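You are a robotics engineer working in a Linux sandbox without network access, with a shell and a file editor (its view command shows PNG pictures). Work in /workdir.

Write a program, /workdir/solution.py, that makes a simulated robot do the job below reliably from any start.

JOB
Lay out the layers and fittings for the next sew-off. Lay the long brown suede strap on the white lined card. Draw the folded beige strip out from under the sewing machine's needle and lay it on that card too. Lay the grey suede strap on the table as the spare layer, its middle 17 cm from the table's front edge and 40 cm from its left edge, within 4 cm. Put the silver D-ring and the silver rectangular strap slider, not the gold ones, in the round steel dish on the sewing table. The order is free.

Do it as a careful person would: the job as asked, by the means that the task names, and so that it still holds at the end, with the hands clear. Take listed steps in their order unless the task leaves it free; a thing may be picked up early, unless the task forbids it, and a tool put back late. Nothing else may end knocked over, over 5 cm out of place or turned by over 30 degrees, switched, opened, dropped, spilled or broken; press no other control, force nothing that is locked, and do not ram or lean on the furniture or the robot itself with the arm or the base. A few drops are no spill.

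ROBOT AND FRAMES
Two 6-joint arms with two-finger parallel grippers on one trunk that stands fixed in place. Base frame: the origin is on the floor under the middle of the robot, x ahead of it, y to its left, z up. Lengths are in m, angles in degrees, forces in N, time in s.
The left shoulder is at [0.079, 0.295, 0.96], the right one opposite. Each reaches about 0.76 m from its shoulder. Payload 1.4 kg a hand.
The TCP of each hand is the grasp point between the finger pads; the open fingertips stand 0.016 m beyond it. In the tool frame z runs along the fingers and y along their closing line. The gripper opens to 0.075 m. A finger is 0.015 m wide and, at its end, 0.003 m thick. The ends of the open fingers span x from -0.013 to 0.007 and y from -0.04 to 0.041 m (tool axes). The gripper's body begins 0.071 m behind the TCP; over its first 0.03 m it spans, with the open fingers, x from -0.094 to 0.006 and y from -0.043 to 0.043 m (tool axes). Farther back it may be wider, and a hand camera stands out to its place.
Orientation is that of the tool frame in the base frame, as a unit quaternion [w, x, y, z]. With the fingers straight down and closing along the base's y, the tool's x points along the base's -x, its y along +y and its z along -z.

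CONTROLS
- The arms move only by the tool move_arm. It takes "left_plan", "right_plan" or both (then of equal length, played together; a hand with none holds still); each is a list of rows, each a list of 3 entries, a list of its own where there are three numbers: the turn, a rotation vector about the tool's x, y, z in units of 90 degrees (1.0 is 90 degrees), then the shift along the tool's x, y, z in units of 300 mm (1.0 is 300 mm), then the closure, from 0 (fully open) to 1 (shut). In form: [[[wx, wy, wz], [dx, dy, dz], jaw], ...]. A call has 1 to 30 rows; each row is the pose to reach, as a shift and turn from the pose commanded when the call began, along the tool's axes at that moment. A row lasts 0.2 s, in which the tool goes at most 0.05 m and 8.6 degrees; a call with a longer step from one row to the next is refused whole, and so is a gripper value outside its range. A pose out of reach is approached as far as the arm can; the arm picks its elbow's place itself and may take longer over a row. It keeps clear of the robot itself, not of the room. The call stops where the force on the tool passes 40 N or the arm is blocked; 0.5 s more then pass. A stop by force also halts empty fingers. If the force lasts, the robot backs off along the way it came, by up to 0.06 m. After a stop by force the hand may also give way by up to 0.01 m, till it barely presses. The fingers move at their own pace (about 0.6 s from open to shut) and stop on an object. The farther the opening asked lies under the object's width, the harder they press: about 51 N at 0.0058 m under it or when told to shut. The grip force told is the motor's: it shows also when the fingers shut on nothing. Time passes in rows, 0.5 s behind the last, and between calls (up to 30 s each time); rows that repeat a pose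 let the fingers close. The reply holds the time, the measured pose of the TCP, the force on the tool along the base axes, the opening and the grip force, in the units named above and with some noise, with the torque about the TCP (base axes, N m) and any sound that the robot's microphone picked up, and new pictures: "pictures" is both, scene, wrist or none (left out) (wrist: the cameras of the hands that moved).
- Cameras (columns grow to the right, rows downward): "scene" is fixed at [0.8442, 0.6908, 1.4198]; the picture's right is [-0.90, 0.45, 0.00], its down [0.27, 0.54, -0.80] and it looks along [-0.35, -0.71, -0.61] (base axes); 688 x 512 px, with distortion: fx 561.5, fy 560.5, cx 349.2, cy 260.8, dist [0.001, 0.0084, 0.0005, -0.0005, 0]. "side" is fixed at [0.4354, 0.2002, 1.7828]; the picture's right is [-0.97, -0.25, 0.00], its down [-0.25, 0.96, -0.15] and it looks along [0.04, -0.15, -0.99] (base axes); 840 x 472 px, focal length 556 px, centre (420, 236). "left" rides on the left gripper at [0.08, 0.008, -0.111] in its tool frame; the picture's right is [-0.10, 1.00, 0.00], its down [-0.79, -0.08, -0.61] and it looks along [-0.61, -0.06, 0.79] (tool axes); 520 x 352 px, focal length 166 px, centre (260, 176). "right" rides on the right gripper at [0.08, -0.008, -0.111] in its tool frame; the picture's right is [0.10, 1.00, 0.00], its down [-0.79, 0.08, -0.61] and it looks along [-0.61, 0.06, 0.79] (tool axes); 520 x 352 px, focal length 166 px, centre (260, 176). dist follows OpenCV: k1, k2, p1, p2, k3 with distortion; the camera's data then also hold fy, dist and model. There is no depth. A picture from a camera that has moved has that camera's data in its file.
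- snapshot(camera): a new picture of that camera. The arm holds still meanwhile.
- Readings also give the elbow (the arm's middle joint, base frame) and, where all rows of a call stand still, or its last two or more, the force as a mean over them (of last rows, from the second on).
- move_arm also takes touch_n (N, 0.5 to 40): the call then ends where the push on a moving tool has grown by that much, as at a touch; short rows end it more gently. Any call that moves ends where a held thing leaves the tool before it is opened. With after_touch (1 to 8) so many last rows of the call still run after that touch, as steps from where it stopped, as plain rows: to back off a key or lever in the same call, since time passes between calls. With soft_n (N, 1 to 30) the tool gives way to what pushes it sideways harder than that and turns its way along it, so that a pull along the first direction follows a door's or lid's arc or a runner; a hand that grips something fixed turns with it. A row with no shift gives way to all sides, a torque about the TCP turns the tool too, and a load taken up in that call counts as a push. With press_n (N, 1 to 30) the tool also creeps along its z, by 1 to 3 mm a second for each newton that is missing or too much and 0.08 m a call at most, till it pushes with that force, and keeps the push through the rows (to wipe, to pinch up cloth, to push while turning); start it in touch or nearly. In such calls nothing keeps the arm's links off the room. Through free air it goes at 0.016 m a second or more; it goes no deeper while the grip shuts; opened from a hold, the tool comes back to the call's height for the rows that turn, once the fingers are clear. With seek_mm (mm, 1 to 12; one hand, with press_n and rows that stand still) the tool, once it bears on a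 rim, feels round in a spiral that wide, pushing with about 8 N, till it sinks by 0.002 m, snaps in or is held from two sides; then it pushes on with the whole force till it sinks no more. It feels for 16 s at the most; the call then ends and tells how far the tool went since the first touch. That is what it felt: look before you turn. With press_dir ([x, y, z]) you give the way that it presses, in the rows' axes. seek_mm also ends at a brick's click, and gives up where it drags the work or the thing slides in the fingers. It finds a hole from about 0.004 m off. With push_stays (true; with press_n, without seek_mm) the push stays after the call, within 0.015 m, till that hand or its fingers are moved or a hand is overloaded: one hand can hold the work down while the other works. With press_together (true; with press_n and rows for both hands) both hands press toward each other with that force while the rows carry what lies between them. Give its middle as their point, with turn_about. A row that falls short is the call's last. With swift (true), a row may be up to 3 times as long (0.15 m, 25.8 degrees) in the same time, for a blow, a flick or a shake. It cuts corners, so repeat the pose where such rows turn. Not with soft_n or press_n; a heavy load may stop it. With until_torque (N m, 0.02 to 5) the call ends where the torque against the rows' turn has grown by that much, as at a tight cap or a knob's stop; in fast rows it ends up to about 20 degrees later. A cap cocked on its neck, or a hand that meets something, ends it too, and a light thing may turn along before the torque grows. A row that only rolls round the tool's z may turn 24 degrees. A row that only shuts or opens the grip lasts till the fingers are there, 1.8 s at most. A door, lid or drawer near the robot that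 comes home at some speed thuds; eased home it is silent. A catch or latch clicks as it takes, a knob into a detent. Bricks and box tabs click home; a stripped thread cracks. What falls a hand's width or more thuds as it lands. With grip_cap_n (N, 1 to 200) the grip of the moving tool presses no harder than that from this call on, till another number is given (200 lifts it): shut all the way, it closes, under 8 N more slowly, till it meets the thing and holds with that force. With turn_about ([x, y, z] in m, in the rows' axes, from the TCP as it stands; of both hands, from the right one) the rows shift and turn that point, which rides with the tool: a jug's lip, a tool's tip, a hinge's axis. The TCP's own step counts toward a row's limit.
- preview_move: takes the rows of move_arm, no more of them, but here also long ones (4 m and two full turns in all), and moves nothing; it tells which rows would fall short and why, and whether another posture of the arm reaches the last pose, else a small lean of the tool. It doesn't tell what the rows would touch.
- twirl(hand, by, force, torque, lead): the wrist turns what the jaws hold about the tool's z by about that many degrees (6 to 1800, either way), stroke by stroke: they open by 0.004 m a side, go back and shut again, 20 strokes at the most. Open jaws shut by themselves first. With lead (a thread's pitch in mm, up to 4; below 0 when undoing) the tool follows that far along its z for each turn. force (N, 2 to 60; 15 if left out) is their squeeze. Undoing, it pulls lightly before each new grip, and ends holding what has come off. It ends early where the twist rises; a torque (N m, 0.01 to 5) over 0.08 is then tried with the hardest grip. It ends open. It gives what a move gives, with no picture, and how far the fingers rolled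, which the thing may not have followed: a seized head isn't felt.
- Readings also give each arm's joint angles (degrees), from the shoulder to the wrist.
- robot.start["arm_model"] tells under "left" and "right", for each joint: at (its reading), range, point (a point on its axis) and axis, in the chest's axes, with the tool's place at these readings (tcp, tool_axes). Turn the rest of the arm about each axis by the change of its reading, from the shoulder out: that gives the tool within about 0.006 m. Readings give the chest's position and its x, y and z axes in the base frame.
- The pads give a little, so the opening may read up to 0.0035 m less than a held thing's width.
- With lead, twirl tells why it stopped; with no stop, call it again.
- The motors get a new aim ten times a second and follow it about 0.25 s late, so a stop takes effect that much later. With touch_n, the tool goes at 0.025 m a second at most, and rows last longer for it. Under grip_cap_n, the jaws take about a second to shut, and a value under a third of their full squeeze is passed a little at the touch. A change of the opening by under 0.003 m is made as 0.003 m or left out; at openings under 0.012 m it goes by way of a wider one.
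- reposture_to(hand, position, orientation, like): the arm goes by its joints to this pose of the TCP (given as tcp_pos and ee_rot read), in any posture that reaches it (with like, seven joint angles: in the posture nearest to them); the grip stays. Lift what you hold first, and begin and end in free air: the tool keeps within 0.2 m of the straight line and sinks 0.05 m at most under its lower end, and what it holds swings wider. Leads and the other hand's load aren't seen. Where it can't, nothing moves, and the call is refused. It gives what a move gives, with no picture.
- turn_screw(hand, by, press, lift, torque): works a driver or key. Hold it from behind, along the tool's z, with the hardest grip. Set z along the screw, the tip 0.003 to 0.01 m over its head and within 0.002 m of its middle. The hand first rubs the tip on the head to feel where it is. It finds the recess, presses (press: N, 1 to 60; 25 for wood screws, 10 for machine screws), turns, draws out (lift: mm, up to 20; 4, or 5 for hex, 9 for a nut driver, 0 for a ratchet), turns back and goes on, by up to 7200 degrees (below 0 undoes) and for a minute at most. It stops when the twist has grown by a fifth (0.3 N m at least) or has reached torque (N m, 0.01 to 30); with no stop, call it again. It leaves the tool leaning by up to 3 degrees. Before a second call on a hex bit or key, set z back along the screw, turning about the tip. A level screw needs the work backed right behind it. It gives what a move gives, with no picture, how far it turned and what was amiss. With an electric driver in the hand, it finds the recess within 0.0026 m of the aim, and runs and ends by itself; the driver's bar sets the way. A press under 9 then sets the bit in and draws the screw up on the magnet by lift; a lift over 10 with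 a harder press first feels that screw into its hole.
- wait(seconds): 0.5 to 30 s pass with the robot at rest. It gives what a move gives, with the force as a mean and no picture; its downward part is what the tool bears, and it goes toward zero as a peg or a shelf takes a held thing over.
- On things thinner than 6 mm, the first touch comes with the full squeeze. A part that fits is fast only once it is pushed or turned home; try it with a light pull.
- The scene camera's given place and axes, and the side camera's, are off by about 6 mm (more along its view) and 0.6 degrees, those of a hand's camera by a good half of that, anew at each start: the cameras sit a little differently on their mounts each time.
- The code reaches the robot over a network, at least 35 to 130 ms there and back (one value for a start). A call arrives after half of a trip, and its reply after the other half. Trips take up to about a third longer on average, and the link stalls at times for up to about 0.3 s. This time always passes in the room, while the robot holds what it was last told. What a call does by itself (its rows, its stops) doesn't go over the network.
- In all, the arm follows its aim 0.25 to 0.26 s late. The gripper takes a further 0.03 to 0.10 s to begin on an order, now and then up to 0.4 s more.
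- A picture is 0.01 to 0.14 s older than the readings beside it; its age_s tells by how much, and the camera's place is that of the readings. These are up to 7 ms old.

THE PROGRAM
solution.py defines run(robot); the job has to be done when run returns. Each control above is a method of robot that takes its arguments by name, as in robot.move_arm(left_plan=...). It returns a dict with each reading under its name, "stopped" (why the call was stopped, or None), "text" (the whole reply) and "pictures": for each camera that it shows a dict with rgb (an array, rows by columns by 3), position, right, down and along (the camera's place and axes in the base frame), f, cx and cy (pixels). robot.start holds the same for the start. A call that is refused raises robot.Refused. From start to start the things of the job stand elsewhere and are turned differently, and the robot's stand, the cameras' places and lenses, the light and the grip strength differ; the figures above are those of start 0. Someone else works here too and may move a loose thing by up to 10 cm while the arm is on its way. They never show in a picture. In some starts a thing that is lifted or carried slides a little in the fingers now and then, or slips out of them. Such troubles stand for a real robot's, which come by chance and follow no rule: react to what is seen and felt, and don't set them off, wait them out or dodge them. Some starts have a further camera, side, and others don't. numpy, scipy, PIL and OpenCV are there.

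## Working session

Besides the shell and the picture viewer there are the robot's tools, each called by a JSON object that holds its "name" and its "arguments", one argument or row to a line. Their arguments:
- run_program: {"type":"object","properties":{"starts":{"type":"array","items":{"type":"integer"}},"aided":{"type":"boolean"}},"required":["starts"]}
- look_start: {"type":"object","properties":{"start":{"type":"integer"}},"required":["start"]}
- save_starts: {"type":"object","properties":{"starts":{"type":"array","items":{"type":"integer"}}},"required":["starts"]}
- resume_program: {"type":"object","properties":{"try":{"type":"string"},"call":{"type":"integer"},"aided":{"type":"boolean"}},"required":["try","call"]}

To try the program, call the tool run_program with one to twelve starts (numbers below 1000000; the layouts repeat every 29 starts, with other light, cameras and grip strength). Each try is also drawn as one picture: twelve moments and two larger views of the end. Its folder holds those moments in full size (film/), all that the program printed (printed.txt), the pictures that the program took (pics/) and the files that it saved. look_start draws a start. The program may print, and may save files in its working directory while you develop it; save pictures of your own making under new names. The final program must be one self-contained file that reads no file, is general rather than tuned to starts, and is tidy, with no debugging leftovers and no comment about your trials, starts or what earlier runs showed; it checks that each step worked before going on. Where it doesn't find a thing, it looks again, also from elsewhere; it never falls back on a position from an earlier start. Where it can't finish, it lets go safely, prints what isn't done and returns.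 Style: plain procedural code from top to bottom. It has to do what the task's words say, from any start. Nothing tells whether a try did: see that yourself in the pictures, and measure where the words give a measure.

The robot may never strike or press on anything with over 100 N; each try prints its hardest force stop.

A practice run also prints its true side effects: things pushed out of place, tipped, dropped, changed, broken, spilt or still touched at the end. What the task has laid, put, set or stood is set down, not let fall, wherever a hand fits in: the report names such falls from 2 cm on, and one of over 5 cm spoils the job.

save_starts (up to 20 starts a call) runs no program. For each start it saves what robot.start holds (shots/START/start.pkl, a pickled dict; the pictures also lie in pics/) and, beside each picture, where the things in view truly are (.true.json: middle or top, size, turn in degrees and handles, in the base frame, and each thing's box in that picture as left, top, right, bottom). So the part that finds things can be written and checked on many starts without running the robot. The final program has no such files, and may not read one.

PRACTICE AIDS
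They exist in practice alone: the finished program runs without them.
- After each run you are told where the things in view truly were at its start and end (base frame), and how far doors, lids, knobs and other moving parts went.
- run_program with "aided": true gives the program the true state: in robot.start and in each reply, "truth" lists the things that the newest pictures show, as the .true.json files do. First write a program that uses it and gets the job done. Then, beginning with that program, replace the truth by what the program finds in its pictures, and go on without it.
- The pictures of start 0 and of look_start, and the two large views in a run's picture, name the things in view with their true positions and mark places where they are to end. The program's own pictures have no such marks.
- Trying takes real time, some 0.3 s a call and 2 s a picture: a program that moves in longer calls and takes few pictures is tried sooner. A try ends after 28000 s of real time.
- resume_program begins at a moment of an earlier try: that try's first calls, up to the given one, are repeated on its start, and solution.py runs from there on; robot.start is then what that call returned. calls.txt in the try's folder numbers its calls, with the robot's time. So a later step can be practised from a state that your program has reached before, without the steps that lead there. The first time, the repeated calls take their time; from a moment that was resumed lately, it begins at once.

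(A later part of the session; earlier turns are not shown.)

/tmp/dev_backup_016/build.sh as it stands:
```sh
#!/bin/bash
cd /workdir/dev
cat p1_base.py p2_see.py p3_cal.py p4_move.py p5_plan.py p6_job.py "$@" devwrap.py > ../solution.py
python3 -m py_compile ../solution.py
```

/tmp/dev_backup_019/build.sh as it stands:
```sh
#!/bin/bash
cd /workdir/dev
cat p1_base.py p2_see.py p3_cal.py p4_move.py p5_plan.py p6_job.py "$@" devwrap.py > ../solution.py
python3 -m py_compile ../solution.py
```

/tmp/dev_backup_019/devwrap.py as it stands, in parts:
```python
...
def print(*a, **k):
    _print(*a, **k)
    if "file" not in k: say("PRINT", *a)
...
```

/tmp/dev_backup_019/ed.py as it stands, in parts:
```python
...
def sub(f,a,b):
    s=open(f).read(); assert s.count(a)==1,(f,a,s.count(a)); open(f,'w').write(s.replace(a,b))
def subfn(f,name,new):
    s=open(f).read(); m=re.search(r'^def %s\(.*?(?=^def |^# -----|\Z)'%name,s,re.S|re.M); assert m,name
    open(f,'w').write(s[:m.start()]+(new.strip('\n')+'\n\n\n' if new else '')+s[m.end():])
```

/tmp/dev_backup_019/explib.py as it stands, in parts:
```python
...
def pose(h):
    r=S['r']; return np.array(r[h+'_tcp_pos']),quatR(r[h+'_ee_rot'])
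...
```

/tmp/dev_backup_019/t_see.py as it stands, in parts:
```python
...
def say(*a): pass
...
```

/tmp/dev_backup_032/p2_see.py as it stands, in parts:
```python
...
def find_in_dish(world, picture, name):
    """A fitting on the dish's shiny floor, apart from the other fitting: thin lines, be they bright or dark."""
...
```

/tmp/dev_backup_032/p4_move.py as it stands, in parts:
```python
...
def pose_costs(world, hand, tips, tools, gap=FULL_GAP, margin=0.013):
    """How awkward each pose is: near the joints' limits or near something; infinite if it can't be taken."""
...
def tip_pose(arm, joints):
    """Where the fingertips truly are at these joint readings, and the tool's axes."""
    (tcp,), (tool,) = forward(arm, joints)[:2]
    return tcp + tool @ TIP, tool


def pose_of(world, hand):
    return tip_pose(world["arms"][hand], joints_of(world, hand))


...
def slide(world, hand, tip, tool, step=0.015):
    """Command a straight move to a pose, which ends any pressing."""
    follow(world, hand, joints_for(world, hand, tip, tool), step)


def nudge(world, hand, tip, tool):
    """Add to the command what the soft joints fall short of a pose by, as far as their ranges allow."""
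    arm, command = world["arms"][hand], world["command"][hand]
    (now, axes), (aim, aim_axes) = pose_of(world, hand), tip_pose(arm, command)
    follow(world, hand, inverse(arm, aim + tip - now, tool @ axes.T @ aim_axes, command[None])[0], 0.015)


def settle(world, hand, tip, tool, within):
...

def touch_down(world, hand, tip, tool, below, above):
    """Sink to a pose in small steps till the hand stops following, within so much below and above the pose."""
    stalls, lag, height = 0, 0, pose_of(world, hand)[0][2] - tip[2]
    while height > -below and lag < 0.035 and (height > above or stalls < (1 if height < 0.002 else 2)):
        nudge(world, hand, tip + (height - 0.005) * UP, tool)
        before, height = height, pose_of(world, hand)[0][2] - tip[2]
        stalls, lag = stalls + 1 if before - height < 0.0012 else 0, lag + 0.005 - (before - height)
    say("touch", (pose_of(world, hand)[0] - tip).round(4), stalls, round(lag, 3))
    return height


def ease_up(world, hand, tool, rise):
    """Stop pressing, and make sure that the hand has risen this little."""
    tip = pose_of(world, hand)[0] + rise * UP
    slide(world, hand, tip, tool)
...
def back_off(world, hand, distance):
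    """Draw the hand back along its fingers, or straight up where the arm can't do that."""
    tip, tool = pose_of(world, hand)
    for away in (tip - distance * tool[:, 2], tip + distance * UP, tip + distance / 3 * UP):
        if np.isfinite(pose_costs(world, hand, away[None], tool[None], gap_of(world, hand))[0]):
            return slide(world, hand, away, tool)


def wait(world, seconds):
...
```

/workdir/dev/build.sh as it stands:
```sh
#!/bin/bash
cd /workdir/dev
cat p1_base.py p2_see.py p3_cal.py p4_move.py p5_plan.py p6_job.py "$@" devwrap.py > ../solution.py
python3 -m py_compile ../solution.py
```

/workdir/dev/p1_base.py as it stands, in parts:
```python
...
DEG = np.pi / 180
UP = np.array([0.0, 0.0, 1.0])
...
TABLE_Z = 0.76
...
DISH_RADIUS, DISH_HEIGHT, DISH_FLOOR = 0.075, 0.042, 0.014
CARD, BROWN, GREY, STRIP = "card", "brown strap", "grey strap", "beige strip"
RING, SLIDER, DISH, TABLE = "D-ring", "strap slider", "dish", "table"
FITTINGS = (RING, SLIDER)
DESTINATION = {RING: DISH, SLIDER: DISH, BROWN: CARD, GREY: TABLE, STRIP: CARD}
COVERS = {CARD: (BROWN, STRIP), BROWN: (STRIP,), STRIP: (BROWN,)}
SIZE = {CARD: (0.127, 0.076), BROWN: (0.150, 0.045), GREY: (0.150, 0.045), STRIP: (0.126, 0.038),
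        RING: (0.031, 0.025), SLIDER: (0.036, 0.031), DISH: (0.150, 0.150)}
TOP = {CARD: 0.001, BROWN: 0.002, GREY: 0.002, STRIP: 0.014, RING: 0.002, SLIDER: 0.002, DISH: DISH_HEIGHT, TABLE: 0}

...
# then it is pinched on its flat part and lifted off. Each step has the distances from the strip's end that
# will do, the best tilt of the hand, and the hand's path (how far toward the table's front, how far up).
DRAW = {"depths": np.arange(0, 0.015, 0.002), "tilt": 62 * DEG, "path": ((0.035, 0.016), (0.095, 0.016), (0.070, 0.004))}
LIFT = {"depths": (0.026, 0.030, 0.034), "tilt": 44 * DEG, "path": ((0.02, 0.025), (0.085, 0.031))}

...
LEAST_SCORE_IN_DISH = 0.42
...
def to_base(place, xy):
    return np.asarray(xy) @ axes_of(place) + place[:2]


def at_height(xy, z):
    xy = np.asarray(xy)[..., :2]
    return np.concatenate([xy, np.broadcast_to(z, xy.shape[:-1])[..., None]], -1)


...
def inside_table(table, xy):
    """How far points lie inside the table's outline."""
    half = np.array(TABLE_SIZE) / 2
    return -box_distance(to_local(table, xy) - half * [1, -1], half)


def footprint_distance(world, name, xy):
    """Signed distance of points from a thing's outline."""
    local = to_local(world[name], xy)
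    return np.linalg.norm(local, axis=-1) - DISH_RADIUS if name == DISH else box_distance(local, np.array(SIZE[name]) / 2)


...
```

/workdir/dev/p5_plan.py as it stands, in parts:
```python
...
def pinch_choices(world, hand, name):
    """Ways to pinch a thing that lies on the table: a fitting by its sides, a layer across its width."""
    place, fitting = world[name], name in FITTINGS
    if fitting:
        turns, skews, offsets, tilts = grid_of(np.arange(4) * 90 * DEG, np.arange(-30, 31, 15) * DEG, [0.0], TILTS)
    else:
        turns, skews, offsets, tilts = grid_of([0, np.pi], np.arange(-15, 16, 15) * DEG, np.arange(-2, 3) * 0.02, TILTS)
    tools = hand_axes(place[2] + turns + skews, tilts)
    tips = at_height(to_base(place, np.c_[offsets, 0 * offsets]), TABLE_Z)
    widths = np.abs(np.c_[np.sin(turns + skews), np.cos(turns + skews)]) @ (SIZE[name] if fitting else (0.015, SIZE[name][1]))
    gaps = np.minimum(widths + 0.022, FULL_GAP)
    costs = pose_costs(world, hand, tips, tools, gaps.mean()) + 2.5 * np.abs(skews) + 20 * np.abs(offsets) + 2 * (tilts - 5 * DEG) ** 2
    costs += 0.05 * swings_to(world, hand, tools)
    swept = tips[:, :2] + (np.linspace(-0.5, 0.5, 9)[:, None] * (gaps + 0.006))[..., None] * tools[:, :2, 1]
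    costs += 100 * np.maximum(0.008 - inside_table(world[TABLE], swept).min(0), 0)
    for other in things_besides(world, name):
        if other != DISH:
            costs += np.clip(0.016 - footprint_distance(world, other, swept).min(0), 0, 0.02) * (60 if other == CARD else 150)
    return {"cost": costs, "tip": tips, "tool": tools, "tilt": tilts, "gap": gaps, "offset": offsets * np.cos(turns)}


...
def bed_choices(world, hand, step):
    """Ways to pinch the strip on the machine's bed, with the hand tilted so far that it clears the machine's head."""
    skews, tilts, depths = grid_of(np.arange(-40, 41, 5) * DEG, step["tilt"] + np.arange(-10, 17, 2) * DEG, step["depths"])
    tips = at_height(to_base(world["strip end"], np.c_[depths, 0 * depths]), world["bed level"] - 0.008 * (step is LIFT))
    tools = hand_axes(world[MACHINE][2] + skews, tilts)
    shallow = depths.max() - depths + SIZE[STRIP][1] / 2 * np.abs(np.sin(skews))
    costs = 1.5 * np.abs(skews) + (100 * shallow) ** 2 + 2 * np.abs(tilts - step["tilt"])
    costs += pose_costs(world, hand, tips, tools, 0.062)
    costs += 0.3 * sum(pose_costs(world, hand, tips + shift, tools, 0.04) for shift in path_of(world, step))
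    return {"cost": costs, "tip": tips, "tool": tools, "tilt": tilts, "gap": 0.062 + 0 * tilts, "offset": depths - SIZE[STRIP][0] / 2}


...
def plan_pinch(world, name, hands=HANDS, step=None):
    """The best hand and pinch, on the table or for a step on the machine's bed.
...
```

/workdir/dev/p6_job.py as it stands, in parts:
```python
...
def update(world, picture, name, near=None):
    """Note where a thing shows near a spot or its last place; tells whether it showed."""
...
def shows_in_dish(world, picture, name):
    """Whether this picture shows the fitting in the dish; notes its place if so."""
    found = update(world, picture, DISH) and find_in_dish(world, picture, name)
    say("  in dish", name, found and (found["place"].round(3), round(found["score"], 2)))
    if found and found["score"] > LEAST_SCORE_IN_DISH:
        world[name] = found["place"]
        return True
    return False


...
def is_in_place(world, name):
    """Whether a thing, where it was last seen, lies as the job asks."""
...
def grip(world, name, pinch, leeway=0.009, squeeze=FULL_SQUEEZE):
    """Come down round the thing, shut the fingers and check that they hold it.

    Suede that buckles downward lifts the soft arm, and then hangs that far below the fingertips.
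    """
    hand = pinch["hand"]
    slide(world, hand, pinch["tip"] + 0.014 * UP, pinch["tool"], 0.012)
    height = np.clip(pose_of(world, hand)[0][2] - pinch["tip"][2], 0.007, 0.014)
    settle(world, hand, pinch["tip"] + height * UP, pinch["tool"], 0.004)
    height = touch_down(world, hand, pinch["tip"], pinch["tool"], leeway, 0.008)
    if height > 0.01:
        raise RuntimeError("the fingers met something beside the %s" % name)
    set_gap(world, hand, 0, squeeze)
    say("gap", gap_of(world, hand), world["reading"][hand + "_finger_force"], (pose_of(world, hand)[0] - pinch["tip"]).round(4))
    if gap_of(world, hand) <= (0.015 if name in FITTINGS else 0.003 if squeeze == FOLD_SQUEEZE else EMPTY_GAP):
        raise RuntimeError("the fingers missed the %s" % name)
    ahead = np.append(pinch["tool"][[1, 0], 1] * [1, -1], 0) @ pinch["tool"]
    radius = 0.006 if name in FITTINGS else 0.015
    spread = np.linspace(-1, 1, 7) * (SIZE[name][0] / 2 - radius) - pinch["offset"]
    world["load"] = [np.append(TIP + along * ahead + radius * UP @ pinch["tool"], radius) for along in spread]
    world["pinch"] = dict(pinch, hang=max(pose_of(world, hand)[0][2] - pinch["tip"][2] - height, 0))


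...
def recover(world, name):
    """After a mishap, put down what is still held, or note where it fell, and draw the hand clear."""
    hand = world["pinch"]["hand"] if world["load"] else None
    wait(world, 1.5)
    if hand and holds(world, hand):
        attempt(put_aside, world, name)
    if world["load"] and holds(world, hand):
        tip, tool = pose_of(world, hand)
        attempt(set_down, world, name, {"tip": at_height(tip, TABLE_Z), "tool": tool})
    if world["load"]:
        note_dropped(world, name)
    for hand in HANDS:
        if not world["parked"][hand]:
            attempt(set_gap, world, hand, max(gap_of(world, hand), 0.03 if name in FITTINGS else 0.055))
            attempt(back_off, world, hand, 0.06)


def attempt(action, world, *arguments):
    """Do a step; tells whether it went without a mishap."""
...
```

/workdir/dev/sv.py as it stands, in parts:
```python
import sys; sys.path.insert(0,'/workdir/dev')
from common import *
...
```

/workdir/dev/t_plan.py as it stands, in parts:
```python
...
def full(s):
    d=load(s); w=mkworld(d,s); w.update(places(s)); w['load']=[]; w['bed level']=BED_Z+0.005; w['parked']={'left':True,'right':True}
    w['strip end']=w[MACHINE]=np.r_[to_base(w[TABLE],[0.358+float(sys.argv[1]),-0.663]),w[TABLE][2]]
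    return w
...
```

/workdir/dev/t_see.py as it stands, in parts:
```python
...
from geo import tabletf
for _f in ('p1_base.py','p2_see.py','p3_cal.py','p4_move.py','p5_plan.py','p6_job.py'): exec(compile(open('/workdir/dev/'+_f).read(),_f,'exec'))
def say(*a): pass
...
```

```bash
cd /workdir/dev && mkdir -p backup_033 && cp p?_*.py backup_033/ && cat > /tmp/e.py <<'EOF'
import sys; sys.path.insert(0,'/workdir/dev')
from ed import *
# A + B
sub('p5_plan.py','''    tips = at_height(to_base(place, np.c_[offsets, 0 * offsets]), TABLE_Z)
''','''    tips = at_height(to_base(place, np.c_[offsets, 0 * offsets] + (RING_WAIST if name == RING else 0)), TABLE_Z)
''')
sub('p5_plan.py','''        if other != DISH:
            costs += np.clip(0.016 - footprint_distance(world, other, swept).min(0), 0, 0.02) * (60 if other == CARD else 150)
''','''        room = footprint_distance(world, other, swept).min(0)
        if other == DISH:
            costs[room < 0.004] = np.inf
        else:
            costs += np.clip(0.016 - room, 0, 0.02) * (60 if other == CARD else 150)
''')
sub('p1_base.py','''TOP = {CARD''','''RING_WAIST = (0, -0.003)  # where the D-ring is widest
TOP = {CARD''')
sub('p6_job.py','''        raise RuntimeError("the fingers met something beside the %s" % name)
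''','''        raise RuntimeError("the fingers met something beside the %s" % name)
    if name not in (BROWN, GREY):  # fingertips that press hard skid as they shut
        slide(world, hand, pose_of(world, hand)[0] - 0.006 * UP, pinch["tool"])
''')
# C
subfn('p4_move.py','touch_down','''
def touch_down(world, hand, tip, tool, below, above):
    """Sink to a pose in small steps till the hand stops following, within so much below and above the pose."""
    stalls, height = 0, pose_of(world, hand)[0][2] - tip[2]
    for _ in range(25):
        nudge(world, hand, tip + (height - 0.005) * UP, tool)
        before, height = height, pose_of(world, hand)[0][2] - tip[2]
        lag = tip[2] + height - tip_pose(world["arms"][hand], world["command"][hand])[0][2]
        stalls = stalls + 1 if before - height < 0.0012 and lag > 0.004 else 0
        if height < -below or lag > 0.04 or height < above and stalls >= (1 if height < 0.002 else 2):
            break
    say("touch", (pose_of(world, hand)[0] - tip).round(4), stalls, round(lag, 3))
    return height
''')
# D
sub('p1_base.py','''DRAW = {"depths": np.arange(0, 0.015, 0.002), "tilt": 62 * DEG, "path": ((0.035, 0.016), (0.095, 0.016), (0.070, 0.004))}
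LIFT = {"depths": (0.026, 0.030, 0.034), "tilt": 44 * DEG, "path": ((0.02, 0.025), (0.085, 0.031))}''',
'''DRAW = {"depths": np.arange(0, 0.015, 0.002), "tilt": 62 * DEG, "gap": 0.062,
        "path": ((0.035, 0.016), (0.095, 0.016), (0.070, 0.004))}
LIFT = {"depths": (0.026, 0.030, 0.034), "tilt": 44 * DEG, "gap": 0.075, "path": ((0.02, 0.025), (0.085, 0.031))}''')
sub('p1_base.py','''will do, the best tilt of the hand, and the hand's path''','''will do, the best tilt and opening of the hand, and its path''')
sub('p5_plan.py','pose_costs(world, hand, tips, tools, 0.062)','pose_costs(world, hand, tips, tools, step["gap"])')
sub('p5_plan.py','"gap": 0.062 + 0 * tilts','"gap": step["gap"] + 0 * tilts')
# E
sub('p1_base.py','COVERS = {CARD: (BROWN, STRIP), BROWN: (STRIP,), STRIP: (BROWN,)}','COVERS = {CARD: (BROWN, STRIP), BROWN: (STRIP,)}')
# G
sub('p4_move.py','''            return slide(world, hand, away, tool)
''','''            slide(world, hand, away, tool)
            return settle(world, hand, away, tool, 0.02)
''')
sub('p6_job.py','attempt(back_off, world, hand, 0.06)','attempt(back_off, world, hand, 0.09 if name == STRIP else 0.06)')
EOF
python3 /tmp/e.py && grep -n "LEAST_SCORE_IN_DISH\|shows_in_dish" p*.py; cd /workdir/dev && python3 t_plan.py 0 2>&1 | tail -30
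```

```text
p1_base.py:52:LEAST_SCORE_IN_DISH = 0.42
p6_job.py:31:def shows_in_dish(world, picture, name):
p6_job.py:35:    if found and found["score"] > LEAST_SCORE_IN_DISH:
p6_job.py:71:    if name in FITTINGS and is_near(world, DISH, near, 0.05) and shows_in_dish(world, picture, name):
 0 r 0.4 d14 t62 s-10 | r 0.2 d34 t42 s0 | lay 0.2 t40 turn 0 5s
 1 l 0.8 d14 t66 s-10 | l 1.4 d34 t58 s0 | lay 1.1 t40 turn 0 4s
 2 r 0.5 d12 t66 s0 | r 1.1 d30 t52 s0 | lay 0.7 t40 turn 0 4s
 3 l 0.1 d12 t64 s0 | l 0.4 d34 t46 s0 | lay 0.4 t40 turn 0 6s
 4 l 2.6 d12 t68 s-15 | l 1.8 d34 t60 s-5 | lay 1.2 t40 turn 0 4s
 5 r 0.1 d12 t64 s0 | r 0.1 d34 t44 s0 | lay 0.1 t45 turn 0 4s
 6 l 0.8 d14 t66 s-10 | l 1.4 d34 t58 s0 | lay 1.0 t40 turn 0 5s
 7 l 0.4 d12 t64 s0 | l 0.8 d34 t42 s0 | lay 1.0 t35 turn 0 6s
 8 r 0.1 d12 t64 s0 | r 0.3 d34 t42 s0 | lay 0.6 t40 turn 0 5s
 9 l 0.1 d12 t64 s0 | l 0.2 d34 t42 s0 | lay 0.2 t40 turn 0 3s
10 r 0.1 d12 t64 s0 | r 0.1 d34 t44 s0 | lay 0.1 t45 turn 0 6s
11 r 0.1 d12 t64 s0 | r 0.1 d34 t44 s0 | lay 0.1 t45 turn 0 6s
12 l 0.1 d12 t64 s0 | l 0.7 d34 t48 s0 | lay 0.6 t40 turn 0 5s
13 r 2.4 d12 t68 s10 | r 1.7 d34 t58 s5 | lay 1.0 t40 turn 0 5s
14 r 0.5 d12 t66 s0 | r 1.1 d30 t52 s0 | lay 0.7 t40 turn 0 6s
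15 r 0.1 d12 t64 s0 | r 0.2 d34 t42 s0 | lay 0.2 t40 turn 0 6s
16 r 0.1 d12 t64 s0 | r 0.3 d34 t48 s0 | lay 0.2 t45 turn 0 5s
17 r 2.3 d12 t66 s0 | r 2.8 d30 t52 s0 | lay 2.4 t40 turn 10 5s
18 l 0.1 d12 t64 s0 | l 0.4 d34 t48 s0 | lay 0.2 t45 turn 0 6s
19 l 0.1 d12 t64 s0 | l 0.4 d34 t48 s0 | lay 0.2 t45 turn 0 6s
20 l 0.1 d12 t64 s0 | l 0.4 d34 t46 s0 | lay 0.4 t40 turn 0 6s
21 r 0.5 d12 t66 s0 | r 0.8 d30 t52 s0 | lay 0.5 t45 turn 0 5s
22 r 0.1 d12 t64 s0 | r 0.2 d34 t42 s0 | lay 0.3 t40 turn 0 6s
23 l 0.3 d14 t62 s-5 | l 0.4 d34 t48 s0 | lay 0.3 t45 turn 0 5s
24 r 0.5 d12 t66 s0 | r 0.8 d30 t52 s0 | lay 0.5 t45 turn 0 5s
25 l 0.3 d14 t62 s-5 | l 0.7 d34 t48 s0 | lay 0.5 t40 turn 0 6s
26 l 0.8 d14 t66 s-10 | l 1.4 d34 t58 s0 | lay 1.1 t40 turn 0 5s
27 r 0.1 d12 t64 s0 | r 0.2 d34 t42 s0 | lay 0.2 t40 turn 0 5s
28 r 0.1 d12 t64 s0 | r 0.2 d34 t42 s0 | lay 0.3 t40 turn 0 6s
```

```bash
cd /workdir/dev && cat > /tmp/e.py <<'EOF'
import sys; sys.path.insert(0,'/workdir/dev')
from ed import *
sub('p1_base.py','LEAST_SCORE_IN_DISH = 0.42','LEAST_SCORE_IN_DISH = {"expected": 0.42, "unexpected": 0.54}')
sub('p6_job.py','''    found = update(world, picture, DISH) and find_in_dish(world, picture, name)
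''','''    least = LEAST_SCORE_IN_DISH["expected" if is_in_place(world, name) else "unexpected"]
    found = update(world, picture, DISH) and find_in_dish(world, picture, name)
''')
sub('p6_job.py','found["score"] > LEAST_SCORE_IN_DISH:','found["score"] > least:')
EOF
python3 /tmp/e.py
cat > t_near.py <<'EOF'
from t_see import *
import sys
sys.argv=['x','0']
from t_plan import full
rng=np.random.default_rng(0)
for s in (0,1,3,4,7,13):
    for rim in (0.004,0.012,0.02,0.03):
        out=[]
        for k in range(6):
            w=full(s); n=FITTINGS[k%2]
            for _ in range(50):
                a=rng.uniform(0,2*np.pi)
                w[DISH]=np.r_[w[n][:2]+(DISH_RADIUS+0.016+rim)*np.array([np.cos(a),np.sin(a)]),0]
                if inside_table(w[TABLE],w[DISH])>0.075: break
            try:
                p=plan_pinch(w,n); 
                d=p['tip'][:2]-w[DISH][:2]; c=p['tool'][:2,1]
                out.append('%s%.1f t%d a%d'%(p['hand'][0],p['cost'],round(p['tilt']/DEG),np.degrees(np.arccos(abs(d@c)/np.linalg.norm(d)/np.linalg.norm(c)))))
            except RuntimeError as e: out.append('none')
        print(s,rim,' | '.join(out),flush=True)
EOF
python3 t_near.py
```

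```text
0 0.004 l0.9 t-5 a77 | r1.6 t25 a82 | r0.3 t-10 a70 | r0.5 t20 a89 | r0.7 t-10 a66 | r1.3 t-5 a70
0 0.012 l0.9 t-10 a63 | r0.6 t-5 a70 | l0.4 t-10 a60 | l0.5 t30 a65 | l0.2 t-5 a67 | r0.6 t-5 a72
0 0.02 l0.1 t0 a58 | l0.1 t15 a76 | l0.5 t-10 a46 | r0.7 t25 a64 | l0.1 t15 a82 | r0.1 t10 a68
0 0.03 r0.0 t5 a82 | r0.6 t25 a81 | r0.0 t5 a81 | l0.1 t10 a66 | l0.0 t5 a78 | r0.5 t15 a61
1 0.004 r0.1 t0 a75 | r1.2 t-10 a71 | r1.5 t-10 a59 | r2.1 t40 a73 | r0.8 t-5 a76 | r0.3 t25 a88
1 0.012 r0.2 t5 a70 | r1.1 t25 a68 | r0.3 t25 a80 | r2.7 t40 a55 | r0.9 t5 a68 | r0.3 t25 a71
1 0.02 r0.6 t35 a59 | r0.1 t10 a65 | r0.2 t15 a74 | r0.1 t10 a81 | r0.5 t30 a69 | r8.1 t15 a73
1 0.03 r0.3 t25 a50 | r1.8 t40 a74 | r0.1 t5 a46 | r8.0 t10 a79 | r0.4 t30 a73 | r0.0 t10 a53
3 0.004 l0.7 t30 a70 | r1.6 t25 a81 | r0.1 t5 a86 | r0.7 t-10 a64 | r1.5 t-5 a71 | r0.9 t30 a68
3 0.012 r0.9 t-5 a58 | r0.9 t30 a58 | r0.2 t20 a77 | r0.1 t0 a69 | l0.4 t30 a65 | r1.0 t25 a69
3 0.02 l0.3 t-10 a53 | r0.3 t25 a60 | r0.1 t5 a56 | r0.1 t10 a83 | r0.1 t5 a67 | r0.1 t5 a88
3 0.03 r0.1 t5 a44 | r0.1 t5 a75 | r0.1 t5 a41 | r0.2 t20 a84 | r0.0 t5 a82 | r0.1 t5 a58
4 0.004 r0.2 t20 a87 | r0.7 t10 a86 | r1.1 t30 a72 | r1.9 t30 a80 | r0.4 t30 a74 | r1.6 t5 a79
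4 0.012 r0.3 t25 a70 | r0.3 t25 a70 | r1.3 t30 a57 | r0.3 t25 a82 | r0.9 t30 a54 | r0.8 t30 a60
4 0.02 r0.2 t20 a67 | r0.6 t35 a51 | r0.8 t30 a46 | r0.3 t25 a73 | r0.0 t5 a82 | r0.8 t10 a62
4 0.03 r0.0 t5 a85 | l0.8 t35 a45 | r0.0 t10 a62 | r1.0 t35 a61 | r0.8 t30 a34 | l0.8 t40 a52
7 0.004 r0.7 t-10 a74 | l0.8 t0 a86 | l0.9 t-5 a75 | l0.4 t30 a77 | r1.1 t-10 a68 | l0.1 t5 a85
7 0.012 l0.1 t5 a88 | l0.3 t25 a71 | r0.4 t15 a81 | l1.0 t25 a69 | l0.1 t0 a68 | l0.4 t30 a67
7 0.02 l0.1 t10 a82 | l0.1 t5 a65 | l0.1 t5 a87 | l0.0 t5 a71 | l0.1 t0 a54 | l0.4 t30 a55
7 0.03 l0.2 t10 a64 | l0.1 t10 a70 | l0.2 t5 a74 | l0.1 t5 a87 | l0.1 t5 a89 | l0.3 t25 a47
13 0.004 r0.4 t30 a77 | r0.3 t25 a85 | r1.2 t30 a81 | r0.3 t25 a89 | r1.5 t30 a71 | r0.5 t-10 a67
13 0.012 r0.6 t35 a60 | r0.1 t5 a73 | r0.5 t30 a61 | r0.4 t30 a66 | r0.7 t30 a61 | r0.3 t25 a86
13 0.02 r0.2 t-10 a45 | r0.6 t30 a53 | r0.5 t30 a54 | r0.5 t-10 a49 | r0.1 t5 a66 | r0.3 t25 a63
13 0.03 r0.1 t15 a68 | r0.3 t25 a54 | r0.1 t5 a69 | r0.1 t5 a89 | r0.1 t15 a60 | r0.5 t30 a88
```

```bash
cd /workdir/dev && ./build.sh
```

```text
(no output)
```

{"name": "run_program", "arguments": {
  "starts": [236,237,238,240,245,246],
  "aided": true
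}}

```text
start 236: the program ran to its end; ended at 380 s after 236 calls; force stops 0; side effects: none; picture: runs/034_start236/film.png
truly, at the start (base frame, m): suede strap middle [0.55, 0.26, 0.761], its own corners [[0.474, 0.277, 0.763], [0.477, 0.232, 0.761], [0.626, 0.243, 0.761], [0.623, 0.288, 0.763]], 100% lying open; job card middle [0.605, 0.054, 0.76], turned 111.0 degrees; folded suede strip middle [0.802, 0.0, 0.83], its own corners [[0.857, 0.019, 0.859], [0.857, -0.019, 0.859], [0.855, -0.019, 0.861], [0.855, 0.018, 0.861]], 45% lying open; suede strap middle [0.531, 0.449, 0.761], its own corners [[0.458, 0.477, 0.763], [0.454, 0.432, 0.761], [0.603, 0.42, 0.761], [0.607, 0.465, 0.763]], 100% lying open; sewing table front top [0.51, -0.1, 0.76], turned -90.0 degrees; D-ring middle [0.395, -0.188, 0.762], turned -82.0 degrees; fittings dish middle [0.582, -0.149, 0.781], turned -3.0 degrees; strap slider middle [0.51, -0.043, 0.762], turned 164.0 degrees
truly, at the end (base frame, m): suede strap middle [0.598, 0.044, 0.768], its own corners [[0.573, 0.117, 0.77], [0.537, 0.091, 0.768], [0.625, -0.029, 0.761], [0.66, -0.002, 0.763]], 100% lying open; job card middle [0.608, 0.052, 0.76], turned 110.0 degrees; folded suede strip middle [0.626, 0.062, 0.773], its own corners [[0.671, 0.022, 0.797], [0.638, 0.007, 0.805], [0.635, 0.008, 0.806], [0.669, 0.022, 0.798]], 45% lying open; suede strap middle [0.549, 0.262, 0.765], its own corners [[0.475, 0.285, 0.762], [0.474, 0.24, 0.762], [0.623, 0.239, 0.767], [0.624, 0.284, 0.766]], 100% lying open; sewing table front top [0.51, -0.1, 0.76], turned -90.0 degrees; D-ring middle [0.579, -0.128, 0.776], turned -79.0 degrees; fittings dish middle [0.582, -0.149, 0.781], turned -3.0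 degrees; strap slider middle [0.584, -0.17, 0.776], turned 160.0 degrees
truly, parts that move: slide plate slides from 0 (shut) to 50 (open) mm: 0 at the start, 0 to 0 on the way, 0 at the end; leather clip jaw turns from 0 (shut) to 28 (open) degrees: -0 at the start, -0 to -0 on the way, -0 at the end; thread tension dial turns from 0 (shut) to 240 (open) degrees: -0 at the start, -0 to -0 on the way, 0 at the end; needle bar slides from -24 (shut) to 10 (open) mm: -0 at the start, -0.1 to -0 on the way, -0.1 at the end; presser foot thumb screw turns from 0 (shut) to 90 (open) degrees: 0 at the start, 0 to 0 on the way, 0 at the end; presser foot slides from 0 (shut) to 12 (open) mm: 11.4 at the start, 11.4 to 11.7 on the way, 11.7 at the end; zigzag slider slides from 0 (shut) to 36 (open) mm: 0 at the start, 0 to 0 on the way, 0 at the end; thread take-up lever turns from -25 (shut) to 60 (open) degrees: 0 at the start, 0 to 0.1 on the way, 0.1 at the end
All is laid out.

start 237: the program ran to its end; ended at 353 s after 230 calls; force stops 0; side effects: none; picture: runs/034_start237/film.png
truly, at the start (base frame, m): suede strap middle [0.5, 0.16, 0.761], its own corners [[0.424, 0.177, 0.763], [0.427, 0.132, 0.761], [0.576, 0.143, 0.761], [0.573, 0.188, 0.763]], 100% lying open; job card middle [0.423, -0.004, 0.76], turned -26.0 degrees; folded suede strip middle [0.752, -0.1, 0.83], its own corners [[0.807, -0.081, 0.859], [0.807, -0.119, 0.859], [0.805, -0.119, 0.861], [0.805, -0.082, 0.861]], 45% lying open; suede strap middle [0.481, 0.349, 0.761], its own corners [[0.408, 0.377, 0.763], [0.404, 0.332, 0.761], [0.553, 0.32, 0.761], [0.557, 0.365, 0.763]], 100% lying open; sewing table front top [0.46, -0.2, 0.76], turned -90.0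 degrees; D-ring middle [0.363, -0.288, 0.762], turned 147.0 degrees; fittings dish middle [0.49, -0.307, 0.781], turned -156.0 degrees; strap slider middle [0.466, -0.13, 0.762], turned 25.0 degrees; zigzag slider middle [0.701, -0.2, 1.001], slid to 0.0 (shut 0.0, open 0.036); doubled suede offcut middle [0.673, 0.175, 0.762], its own corners [[0.729, 0.202, 0.761], [0.733, 0.158, 0.761], [0.724, 0.159, 0.762], [0.719, 0.203, 0.762]], 55% lying open; doubled suede offcut middle [0.689, 0.099, 0.762], its own corners [[0.735, 0.148, 0.761], [0.754, 0.111, 0.761], [0.749, 0.105, 0.762], [0.73, 0.143, 0.762]], 55% lying open; thread tension dial middle [0.71, -0.138, 0.926], turned to -0.0 degrees (shut 0.0, open 240.0); stitch length dial middle [0.702, -0.322, 0.972], turned to 200.0 degrees (shut 0.0, open 250.0)
truly, at the end (base frame, m): suede strap middle [0.417, -0.02, 0.766], its own corners [[0.361, 0.034, 0.762], [0.341, -0.006, 0.761], [0.474, -0.073, 0.765], [0.494, -0.033, 0.769]], 100% lying open; job card middle [0.426, -0.002, 0.76], turned -27.0 degrees; folded suede strip middle [0.428, 0.01, 0.775], its own corners [[0.491, 0.005, 0.788], [0.476, -0.028, 0.795], [0.477, -0.027, 0.802], [0.492, 0.007, 0.795]], 46% lying open; suede strap middle [0.5, 0.164, 0.767], its own corners [[0.425, 0.185, 0.762], [0.427, 0.14, 0.761], [0.574, 0.143, 0.771], [0.574, 0.187, 0.769]], 100% lying open; sewing table front top [0.46, -0.2, 0.76], turned -90.0 degrees; D-ring middle [0.488, -0.282, 0.776], turned 149.0 degrees; fittings dish middle [0.49, -0.307, 0.781], turned -156.0 degrees; strap slider middle [0.487, -0.327, 0.776], turned 30.0 degrees; stitch length dial middle [0.702, -0.322, 0.972], turned to 200.0 degrees (shut 0.0, open 250.0); reverse button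 middle [0.705, -0.322, 0.917], slid to -0.0 (shut 0.0, open 0.007); power switch middle [0.705, -0.332, 0.882], slid to 0.02 (shut 0.0, open 0.02)
truly, parts that move: zigzag slider slides from 0 (shut) to 36 (open) mm: 0 at the start, 0 to 0 on the way, 0 at the end; thread tension dial turns from 0 (shut) to 240 (open) degrees: -0 at the start, -0 to -0 on the way, 0 at the end; stitch length dial turns from 0 (shut) to 250 (open) degrees: 200 at the start, 200 to 200 on the way, 200 at the end; reverse button slides from 0 (shut) to 7 (open) mm: -0 at the start, -0 to -0 on the way, -0 at the end; leather clip jaw turns from 0 (shut) to 28 (open) degrees: -0 at the start, -0 to -0 on the way, -0 at the end; slide plate slides from 0 (shut) to 50 (open) mm: 0 at the start, 0 to 0 on the way, 0 at the end; thread take-up lever turns from -25 (shut) to 60 (open) degrees: 0 at the start, 0 to 0.1 on the way, 0.1 at the end; needle bar slides from -24 (shut) to 10 (open) mm: -0 at the start, -0 to -0 on the way, -0 at the end
All is laid out.

start 238: the program ran to its end; ended at 390 s after 244 calls; force stops 0; side effects: none; picture: runs/034_start238/film.png
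truly, at the start (base frame, m): suede strap middle [0.5, 0.21, 0.761], its own corners [[0.424, 0.227, 0.763], [0.427, 0.182, 0.761], [0.576, 0.193, 0.761], [0.573, 0.238, 0.763]], 100% lying open; job card middle [0.519, 0.113, 0.76], turned 152.0 degrees; folded suede strip middle [0.752, -0.05, 0.83], its own corners [[0.807, -0.031, 0.859], [0.807, -0.069, 0.859], [0.805, -0.069, 0.861], [0.805, -0.032, 0.861]], 45% lying open; suede strap middle [0.481, 0.399, 0.761], its own corners [[0.408, 0.427, 0.763], [0.404, 0.382, 0.761], [0.553, 0.37, 0.761], [0.557, 0.415, 0.763]], 100% lying open; sewing table front top [0.46, -0.15, 0.76], turned -90.0 degrees; D-ring middle [0.366, 0.043, 0.762], turned 4.0 degrees; fittings dish middle [0.412, -0.192, 0.781], turned 70.0 degrees; strap slider middle [0.508, 0.003, 0.762], turned -147.0 degrees; zigzag slider middle [0.701, -0.15, 1.001], slid to 0.0 (shut 0.0, open 0.036); thread tension dial middle [0.71, -0.088, 0.926], turned to -0.0 degrees (shut 0.0, open 240.0); stitch length dial middle [0.702, -0.272, 0.972], turned to 200.0 degrees (shut 0.0, open 250.0); reverse button middle [0.705, -0.272, 0.917], slid to -0.0 (shut 0.0, open 0.007); drop feed knob middle [0.693, -0.255, 0.832], turned to 0.0 degrees (shut 0.0, open 90.0); power switch middle [0.705, -0.282, 0.882], slid to 0.02 (shut 0.0, open 0.02); bobbin winder latch middle [0.729, -0.274, 1.051], slid to 0.0 (shut 0.0, open 0.008)
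truly, at the end (base frame, m): suede strap middle [0.508, 0.103, 0.767], its own corners [[0.455, 0.16, 0.762], [0.433, 0.121, 0.761], [0.56, 0.046, 0.767], [0.583, 0.083, 0.769]], 100% lying open; job card middle [0.521, 0.113, 0.76], turned 150.0 degrees; folded suede strip middle [0.53, 0.129, 0.775], its own corners [[0.594, 0.129, 0.786], [0.583, 0.094, 0.791], [0.584, 0.098, 0.8], [0.595, 0.133, 0.793]], 47% lying open; suede strap middle [0.498, 0.213, 0.764], its own corners [[0.423, 0.234, 0.764], [0.423, 0.19, 0.764], [0.572, 0.19, 0.765], [0.572, 0.235, 0.765]], 100% lying open; sewing table front top [0.46, -0.15, 0.76], turned -90.0 degrees; D-ring middle [0.411, -0.165, 0.776], turned -10.0 degrees; fittings dish middle [0.412, -0.192, 0.781], turned 70.0 degrees; strap slider middle [0.41, -0.21, 0.776], turned -150.0 degrees; stitch length dial middle [0.702, -0.272, 0.972], turned to 200.0 degrees (shut 0.0, open 250.0)
truly, parts that move: zigzag slider slides from 0 (shut) to 36 (open) mm: 0 at the start, 0 to 0 on the way, 0 at the end; thread tension dial turns from 0 (shut) to 240 (open) degrees: -0 at the start, -0 to -0 on the way, 0 at the end; stitch length dial turns from 0 (shut) to 250 (open) degrees: 200 at the start, 200 to 200 on the way, 200 at the end; reverse button slides from 0 (shut) to 7 (open) mm: -0 at the start, -0 to -0 on the way, -0 at the end; drop feed knob turns from 0 (shut) to 90 (open) degrees: 0 at the start, 0 to 0 on the way, 0 at the end; power switch slides from 0 (shut) to 20 (open) mm: 20 at the start, 20 to 20 on the way, 20 at the end; bobbin winder latch slides from 0 (shut) to 8 (open) mm: 0 at the start, 0 to 0 on the way, 0 at the end; leather clip jaw turns from 0 (shut) to 28 (open) degrees: -0 at the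 start, -0 to -0 on the way, -0 at the end
Mishap: the left hand was stopped (stopped in row 19 (left hand): the arm was blocked; the commanded pose is now the measured one).
All is laid out.

start 240: the program ran to its end; ended at 366 s after 227 calls; force stops 0; side effects: none; picture: runs/034_start240/film.png
truly, at the start (base frame, m): suede strap middle [0.5, 0.16, 0.761], its own corners [[0.424, 0.177, 0.763], [0.427, 0.132, 0.761], [0.576, 0.143, 0.761], [0.573, 0.188, 0.763]], 100% lying open; job card middle [0.418, 0.04, 0.76], turned 133.0 degrees; folded suede strip middle [0.752, -0.1, 0.83], its own corners [[0.807, -0.081, 0.859], [0.807, -0.119, 0.859], [0.805, -0.119, 0.861], [0.805, -0.082, 0.861]], 45% lying open; suede strap middle [0.481, 0.349, 0.761], its own corners [[0.408, 0.377, 0.763], [0.404, 0.332, 0.761], [0.553, 0.32, 0.761], [0.557, 0.365, 0.763]], 100% lying open; sewing table front top [0.46, -0.2, 0.76], turned -90.0 degrees; D-ring middle [0.453, -0.147, 0.762], turned 56.0 degrees; fittings dish middle [0.511, -0.283, 0.781], turned -12.0 degrees; strap slider middle [0.548, -0.067, 0.762], turned 87.0 degrees; zigzag slider middle [0.701, -0.2, 1.001], slid to 0.0 (shut 0.0, open 0.036); thread tension dial middle [0.71, -0.138, 0.926], turned to -0.0 degrees (shut 0.0, open 240.0); stitch length dial middle [0.702, -0.322, 0.972], turned to 200.0 degrees (shut 0.0, open 250.0); reverse button middle [0.705, -0.322, 0.917], slid to -0.0 (shut 0.0, open 0.007)
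truly, at the end (base frame, m): suede strap middle [0.405, 0.03, 0.767], its own corners [[0.374, 0.101, 0.762], [0.34, 0.072, 0.761], [0.436, -0.041, 0.766], [0.47, -0.012, 0.77]], 100% lying open; job card middle [0.418, 0.04, 0.76], turned 133.0 degrees; folded suede strip middle [0.441, 0.05, 0.77], its own corners [[0.39, 0.08, 0.797], [0.418, 0.105, 0.797], [0.417, 0.102, 0.797], [0.39, 0.077, 0.797]], 47% lying open; suede strap middle [0.5, 0.163, 0.766], its own corners [[0.425, 0.185, 0.761], [0.426, 0.14, 0.761], [0.574, 0.14, 0.77], [0.574, 0.185, 0.77]], 100% lying open; sewing table front top [0.46, -0.2, 0.76], turned -90.0 degrees; D-ring middle [0.513, -0.251, 0.776], turned 51.0 degrees; fittings dish middle [0.511, -0.283, 0.781], turned -12.0 degrees; strap slider middle [0.517, -0.3, 0.776], turned 90.0 degrees; stitch length dial middle [0.702, -0.322, 0.972], turned to 200.0 degrees (shut 0.0, open 250.0); reverse button middle [0.705, -0.322, 0.917], slid to -0.0 (shut 0.0, open 0.007); power switch middle [0.705, -0.332, 0.882], slid to 0.02 (shut 0.0, open 0.02)
truly, parts that move: zigzag slider slides from 0 (shut) to 36 (open) mm: 0 at the start, 0 to 0 on the way, 0 at the end; thread tension dial turns from 0 (shut) to 240 (open) degrees: -0 at the start, -0 to -0 on the way, 0 at the end; stitch length dial turns from 0 (shut) to 250 (open) degrees: 200 at the start, 200 to 200 on the way, 200 at the end; reverse button slides from 0 (shut) to 7 (open) mm: -0 at the start, -0 to -0 on the way, -0 at the end; power switch slides from 0 (shut) to 20 (open) mm: 20 at the start, 20 to 20 on the way, 20 at the end; leather clip jaw turns from 0 (shut) to 28 (open) degrees: -0 at the start, -0 to -0 on the way, -0 at the end; slide plate slides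 from 0 (shut) to 50 (open) mm: 0 at the start, 0 to 0 on the way, 0 at the end; presser foot slides from 0 (shut) to 12 (open) mm: 11.4 at the start, 11.4 to 11.7 on the way, 11.7 at the end
All is laid out.

start 245: the program ran to its end; ended at 431 s after 257 calls; force stops 0; side effects: none; picture: runs/034_start245/film.png
truly, at the start (base frame, m): suede strap middle [0.55, 0.26, 0.761], its own corners [[0.474, 0.277, 0.763], [0.477, 0.232, 0.761], [0.626, 0.243, 0.761], [0.623, 0.288, 0.763]], 100% lying open; job card middle [0.569, 0.062, 0.76], turned -8.0 degrees; folded suede strip middle [0.802, 0.001, 0.83], its own corners [[0.857, 0.019, 0.859], [0.857, -0.018, 0.859], [0.855, -0.019, 0.861], [0.855, 0.019, 0.861]], 45% lying open; suede strap middle [0.53, 0.449, 0.761], its own corners [[0.458, 0.477, 0.763], [0.454, 0.432, 0.761], [0.603, 0.421, 0.761], [0.607, 0.465, 0.763]], 100% lying open; sewing table front top [0.51, -0.1, 0.76], turned -90.0 degrees; D-ring middle [0.42, -0.085, 0.762], turned 177.0 degrees; fittings dish middle [0.499, -0.272, 0.781], turned -22.0 degrees; strap slider middle [0.517, -0.136, 0.762], turned -158.0 degrees
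truly, at the end (base frame, m): suede strap middle [0.566, 0.048, 0.767], its own corners [[0.498, 0.085, 0.761], [0.489, 0.041, 0.761], [0.635, 0.012, 0.766], [0.643, 0.056, 0.77]], 100% lying open; job card middle [0.571, 0.064, 0.76], turned -8.0 degrees; folded suede strip middle [0.571, 0.08, 0.773], its own corners [[0.629, 0.096, 0.798], [0.623, 0.059, 0.805], [0.622, 0.061, 0.806], [0.627, 0.098, 0.798]], 44% lying open; suede strap middle [0.545, 0.262, 0.765], its own corners [[0.471, 0.284, 0.762], [0.471, 0.239, 0.761], [0.62, 0.239, 0.769], [0.62, 0.284, 0.767]], 100% lying open; sewing table front top [0.51, -0.1, 0.76], turned -90.0 degrees; D-ring middle [0.495, -0.245, 0.776], turned 170.0 degrees; fittings dish middle [0.499, -0.272, 0.781], turned -22.0 degrees; strap slider middle [0.492, -0.29, 0.776], turned -159.0 degrees
truly, parts that move: slide plate slides from 0 (shut) to 50 (open) mm: 0 at the start, 0 to 0 on the way, 0 at the end; leather clip jaw turns from 0 (shut) to 28 (open) degrees: -0 at the start, -0 to -0 on the way, -0 at the end; thread tension dial turns from 0 (shut) to 240 (open) degrees: -0 at the start, -0 to -0 on the way, 0 at the end; presser foot thumb screw turns from 0 (shut) to 90 (open) degrees: 0 at the start, 0 to 0 on the way, 0 at the end; presser foot slides from 0 (shut) to 12 (open) mm: 11.4 at the start, 11.4 to 11.7 on the way, 11.7 at the end; zigzag slider slides from 0 (shut) to 36 (open) mm: 0 at the start, 0 to 0 on the way, 0 at the end; needle bar slides from -24 (shut) to 10 (open) mm: -0 at the start, -0 to -0 on the way, -0 at the end; foot pressure knob turns from 0 (shut) to 180 (open) degrees: 90 at the start, 90 to 90 on the way, 90 at the end
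Mishap: the fingers missed the brown strap.
All is laid out.

start 246: the program ran to its end; ended at 404 s after 260 calls; force stops 0; side effects: none; picture: runs/034_start246/film.png
truly, at the start (base frame, m): suede strap middle [0.55, 0.21, 0.761], its own corners [[0.474, 0.227, 0.763], [0.477, 0.182, 0.761], [0.626, 0.193, 0.761], [0.623, 0.238, 0.763]], 100% lying open; job card middle [0.542, 0.044, 0.76], turned 7.0 degrees; folded suede strip middle [0.802, -0.05, 0.83], its own corners [[0.857, -0.031, 0.859], [0.857, -0.069, 0.859], [0.855, -0.069, 0.861], [0.855, -0.032, 0.861]], 45% lying open; suede strap middle [0.531, 0.399, 0.761], its own corners [[0.458, 0.427, 0.763], [0.454, 0.382, 0.761], [0.603, 0.37, 0.761], [0.607, 0.415, 0.763]], 100% lying open; sewing table front top [0.51, -0.15, 0.76], turned -90.0 degrees; D-ring middle [0.539, -0.165, 0.762], turned -102.0 degrees; fittings dish middle [0.476, -0.319, 0.781], turned -121.0 degrees; strap slider middle [0.625, -0.113, 0.762], turned -143.0 degrees; zigzag slider middle [0.751, -0.15, 1.001], slid to 0.0 (shut 0.0, open 0.036)
truly, at the end (base frame, m): suede strap middle [0.546, 0.032, 0.764], its own corners [[0.47, 0.047, 0.763], [0.474, 0.003, 0.761], [0.623, 0.017, 0.764], [0.618, 0.062, 0.767]], 100% lying open; job card middle [0.543, 0.045, 0.76], turned 7.0 degrees; folded suede strip middle [0.539, 0.063, 0.771], its own corners [[0.59, 0.094, 0.797], [0.596, 0.057, 0.801], [0.594, 0.054, 0.802], [0.589, 0.091, 0.798]], 45% lying open; suede strap middle [0.547, 0.211, 0.765], its own corners [[0.473, 0.235, 0.762], [0.472, 0.19, 0.761], [0.621, 0.187, 0.768], [0.622, 0.232, 0.767]], 100% lying open; sewing table front top [0.51, -0.15, 0.76], turned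 -90.0 degrees; D-ring middle [0.483, -0.298, 0.776], turned -102.0 degrees; fittings dish middle [0.476, -0.319, 0.781], turned -121.0 degrees; strap slider middle [0.486, -0.342, 0.776], turned 143.0 degrees
truly, parts that move: zigzag slider slides from 0 (shut) to 36 (open) mm: 0 at the start, 0 to 0 on the way, 0 at the end; leather clip jaw turns from 0 (shut) to 28 (open) degrees: -0 at the start, -0 to -0 on the way, -0 at the end; slide plate slides from 0 (shut) to 50 (open) mm: 0 at the start, 0 to 0 on the way, 0 at the end; thread tension dial turns from 0 (shut) to 240 (open) degrees: -0 at the start, -0 to -0 on the way, 0 at the end; presser foot slides from 0 (shut) to 12 (open) mm: 11.4 at the start, 11.4 to 11.7 on the way, 11.7 at the end; foot pressure knob turns from 0 (shut) to 180 (open) degrees: 90 at the start, 90 to 90 on the way, 90 at the end; needle bar slides from -24 (shut) to 10 (open) mm: -0 at the start, -0 to -0 on the way, -0 at the end; stitch length dial turns from 0 (shut) to 250 (open) degrees: 200 at the start, 200 to 200 on the way, 200 at the end
All is laid out.
```

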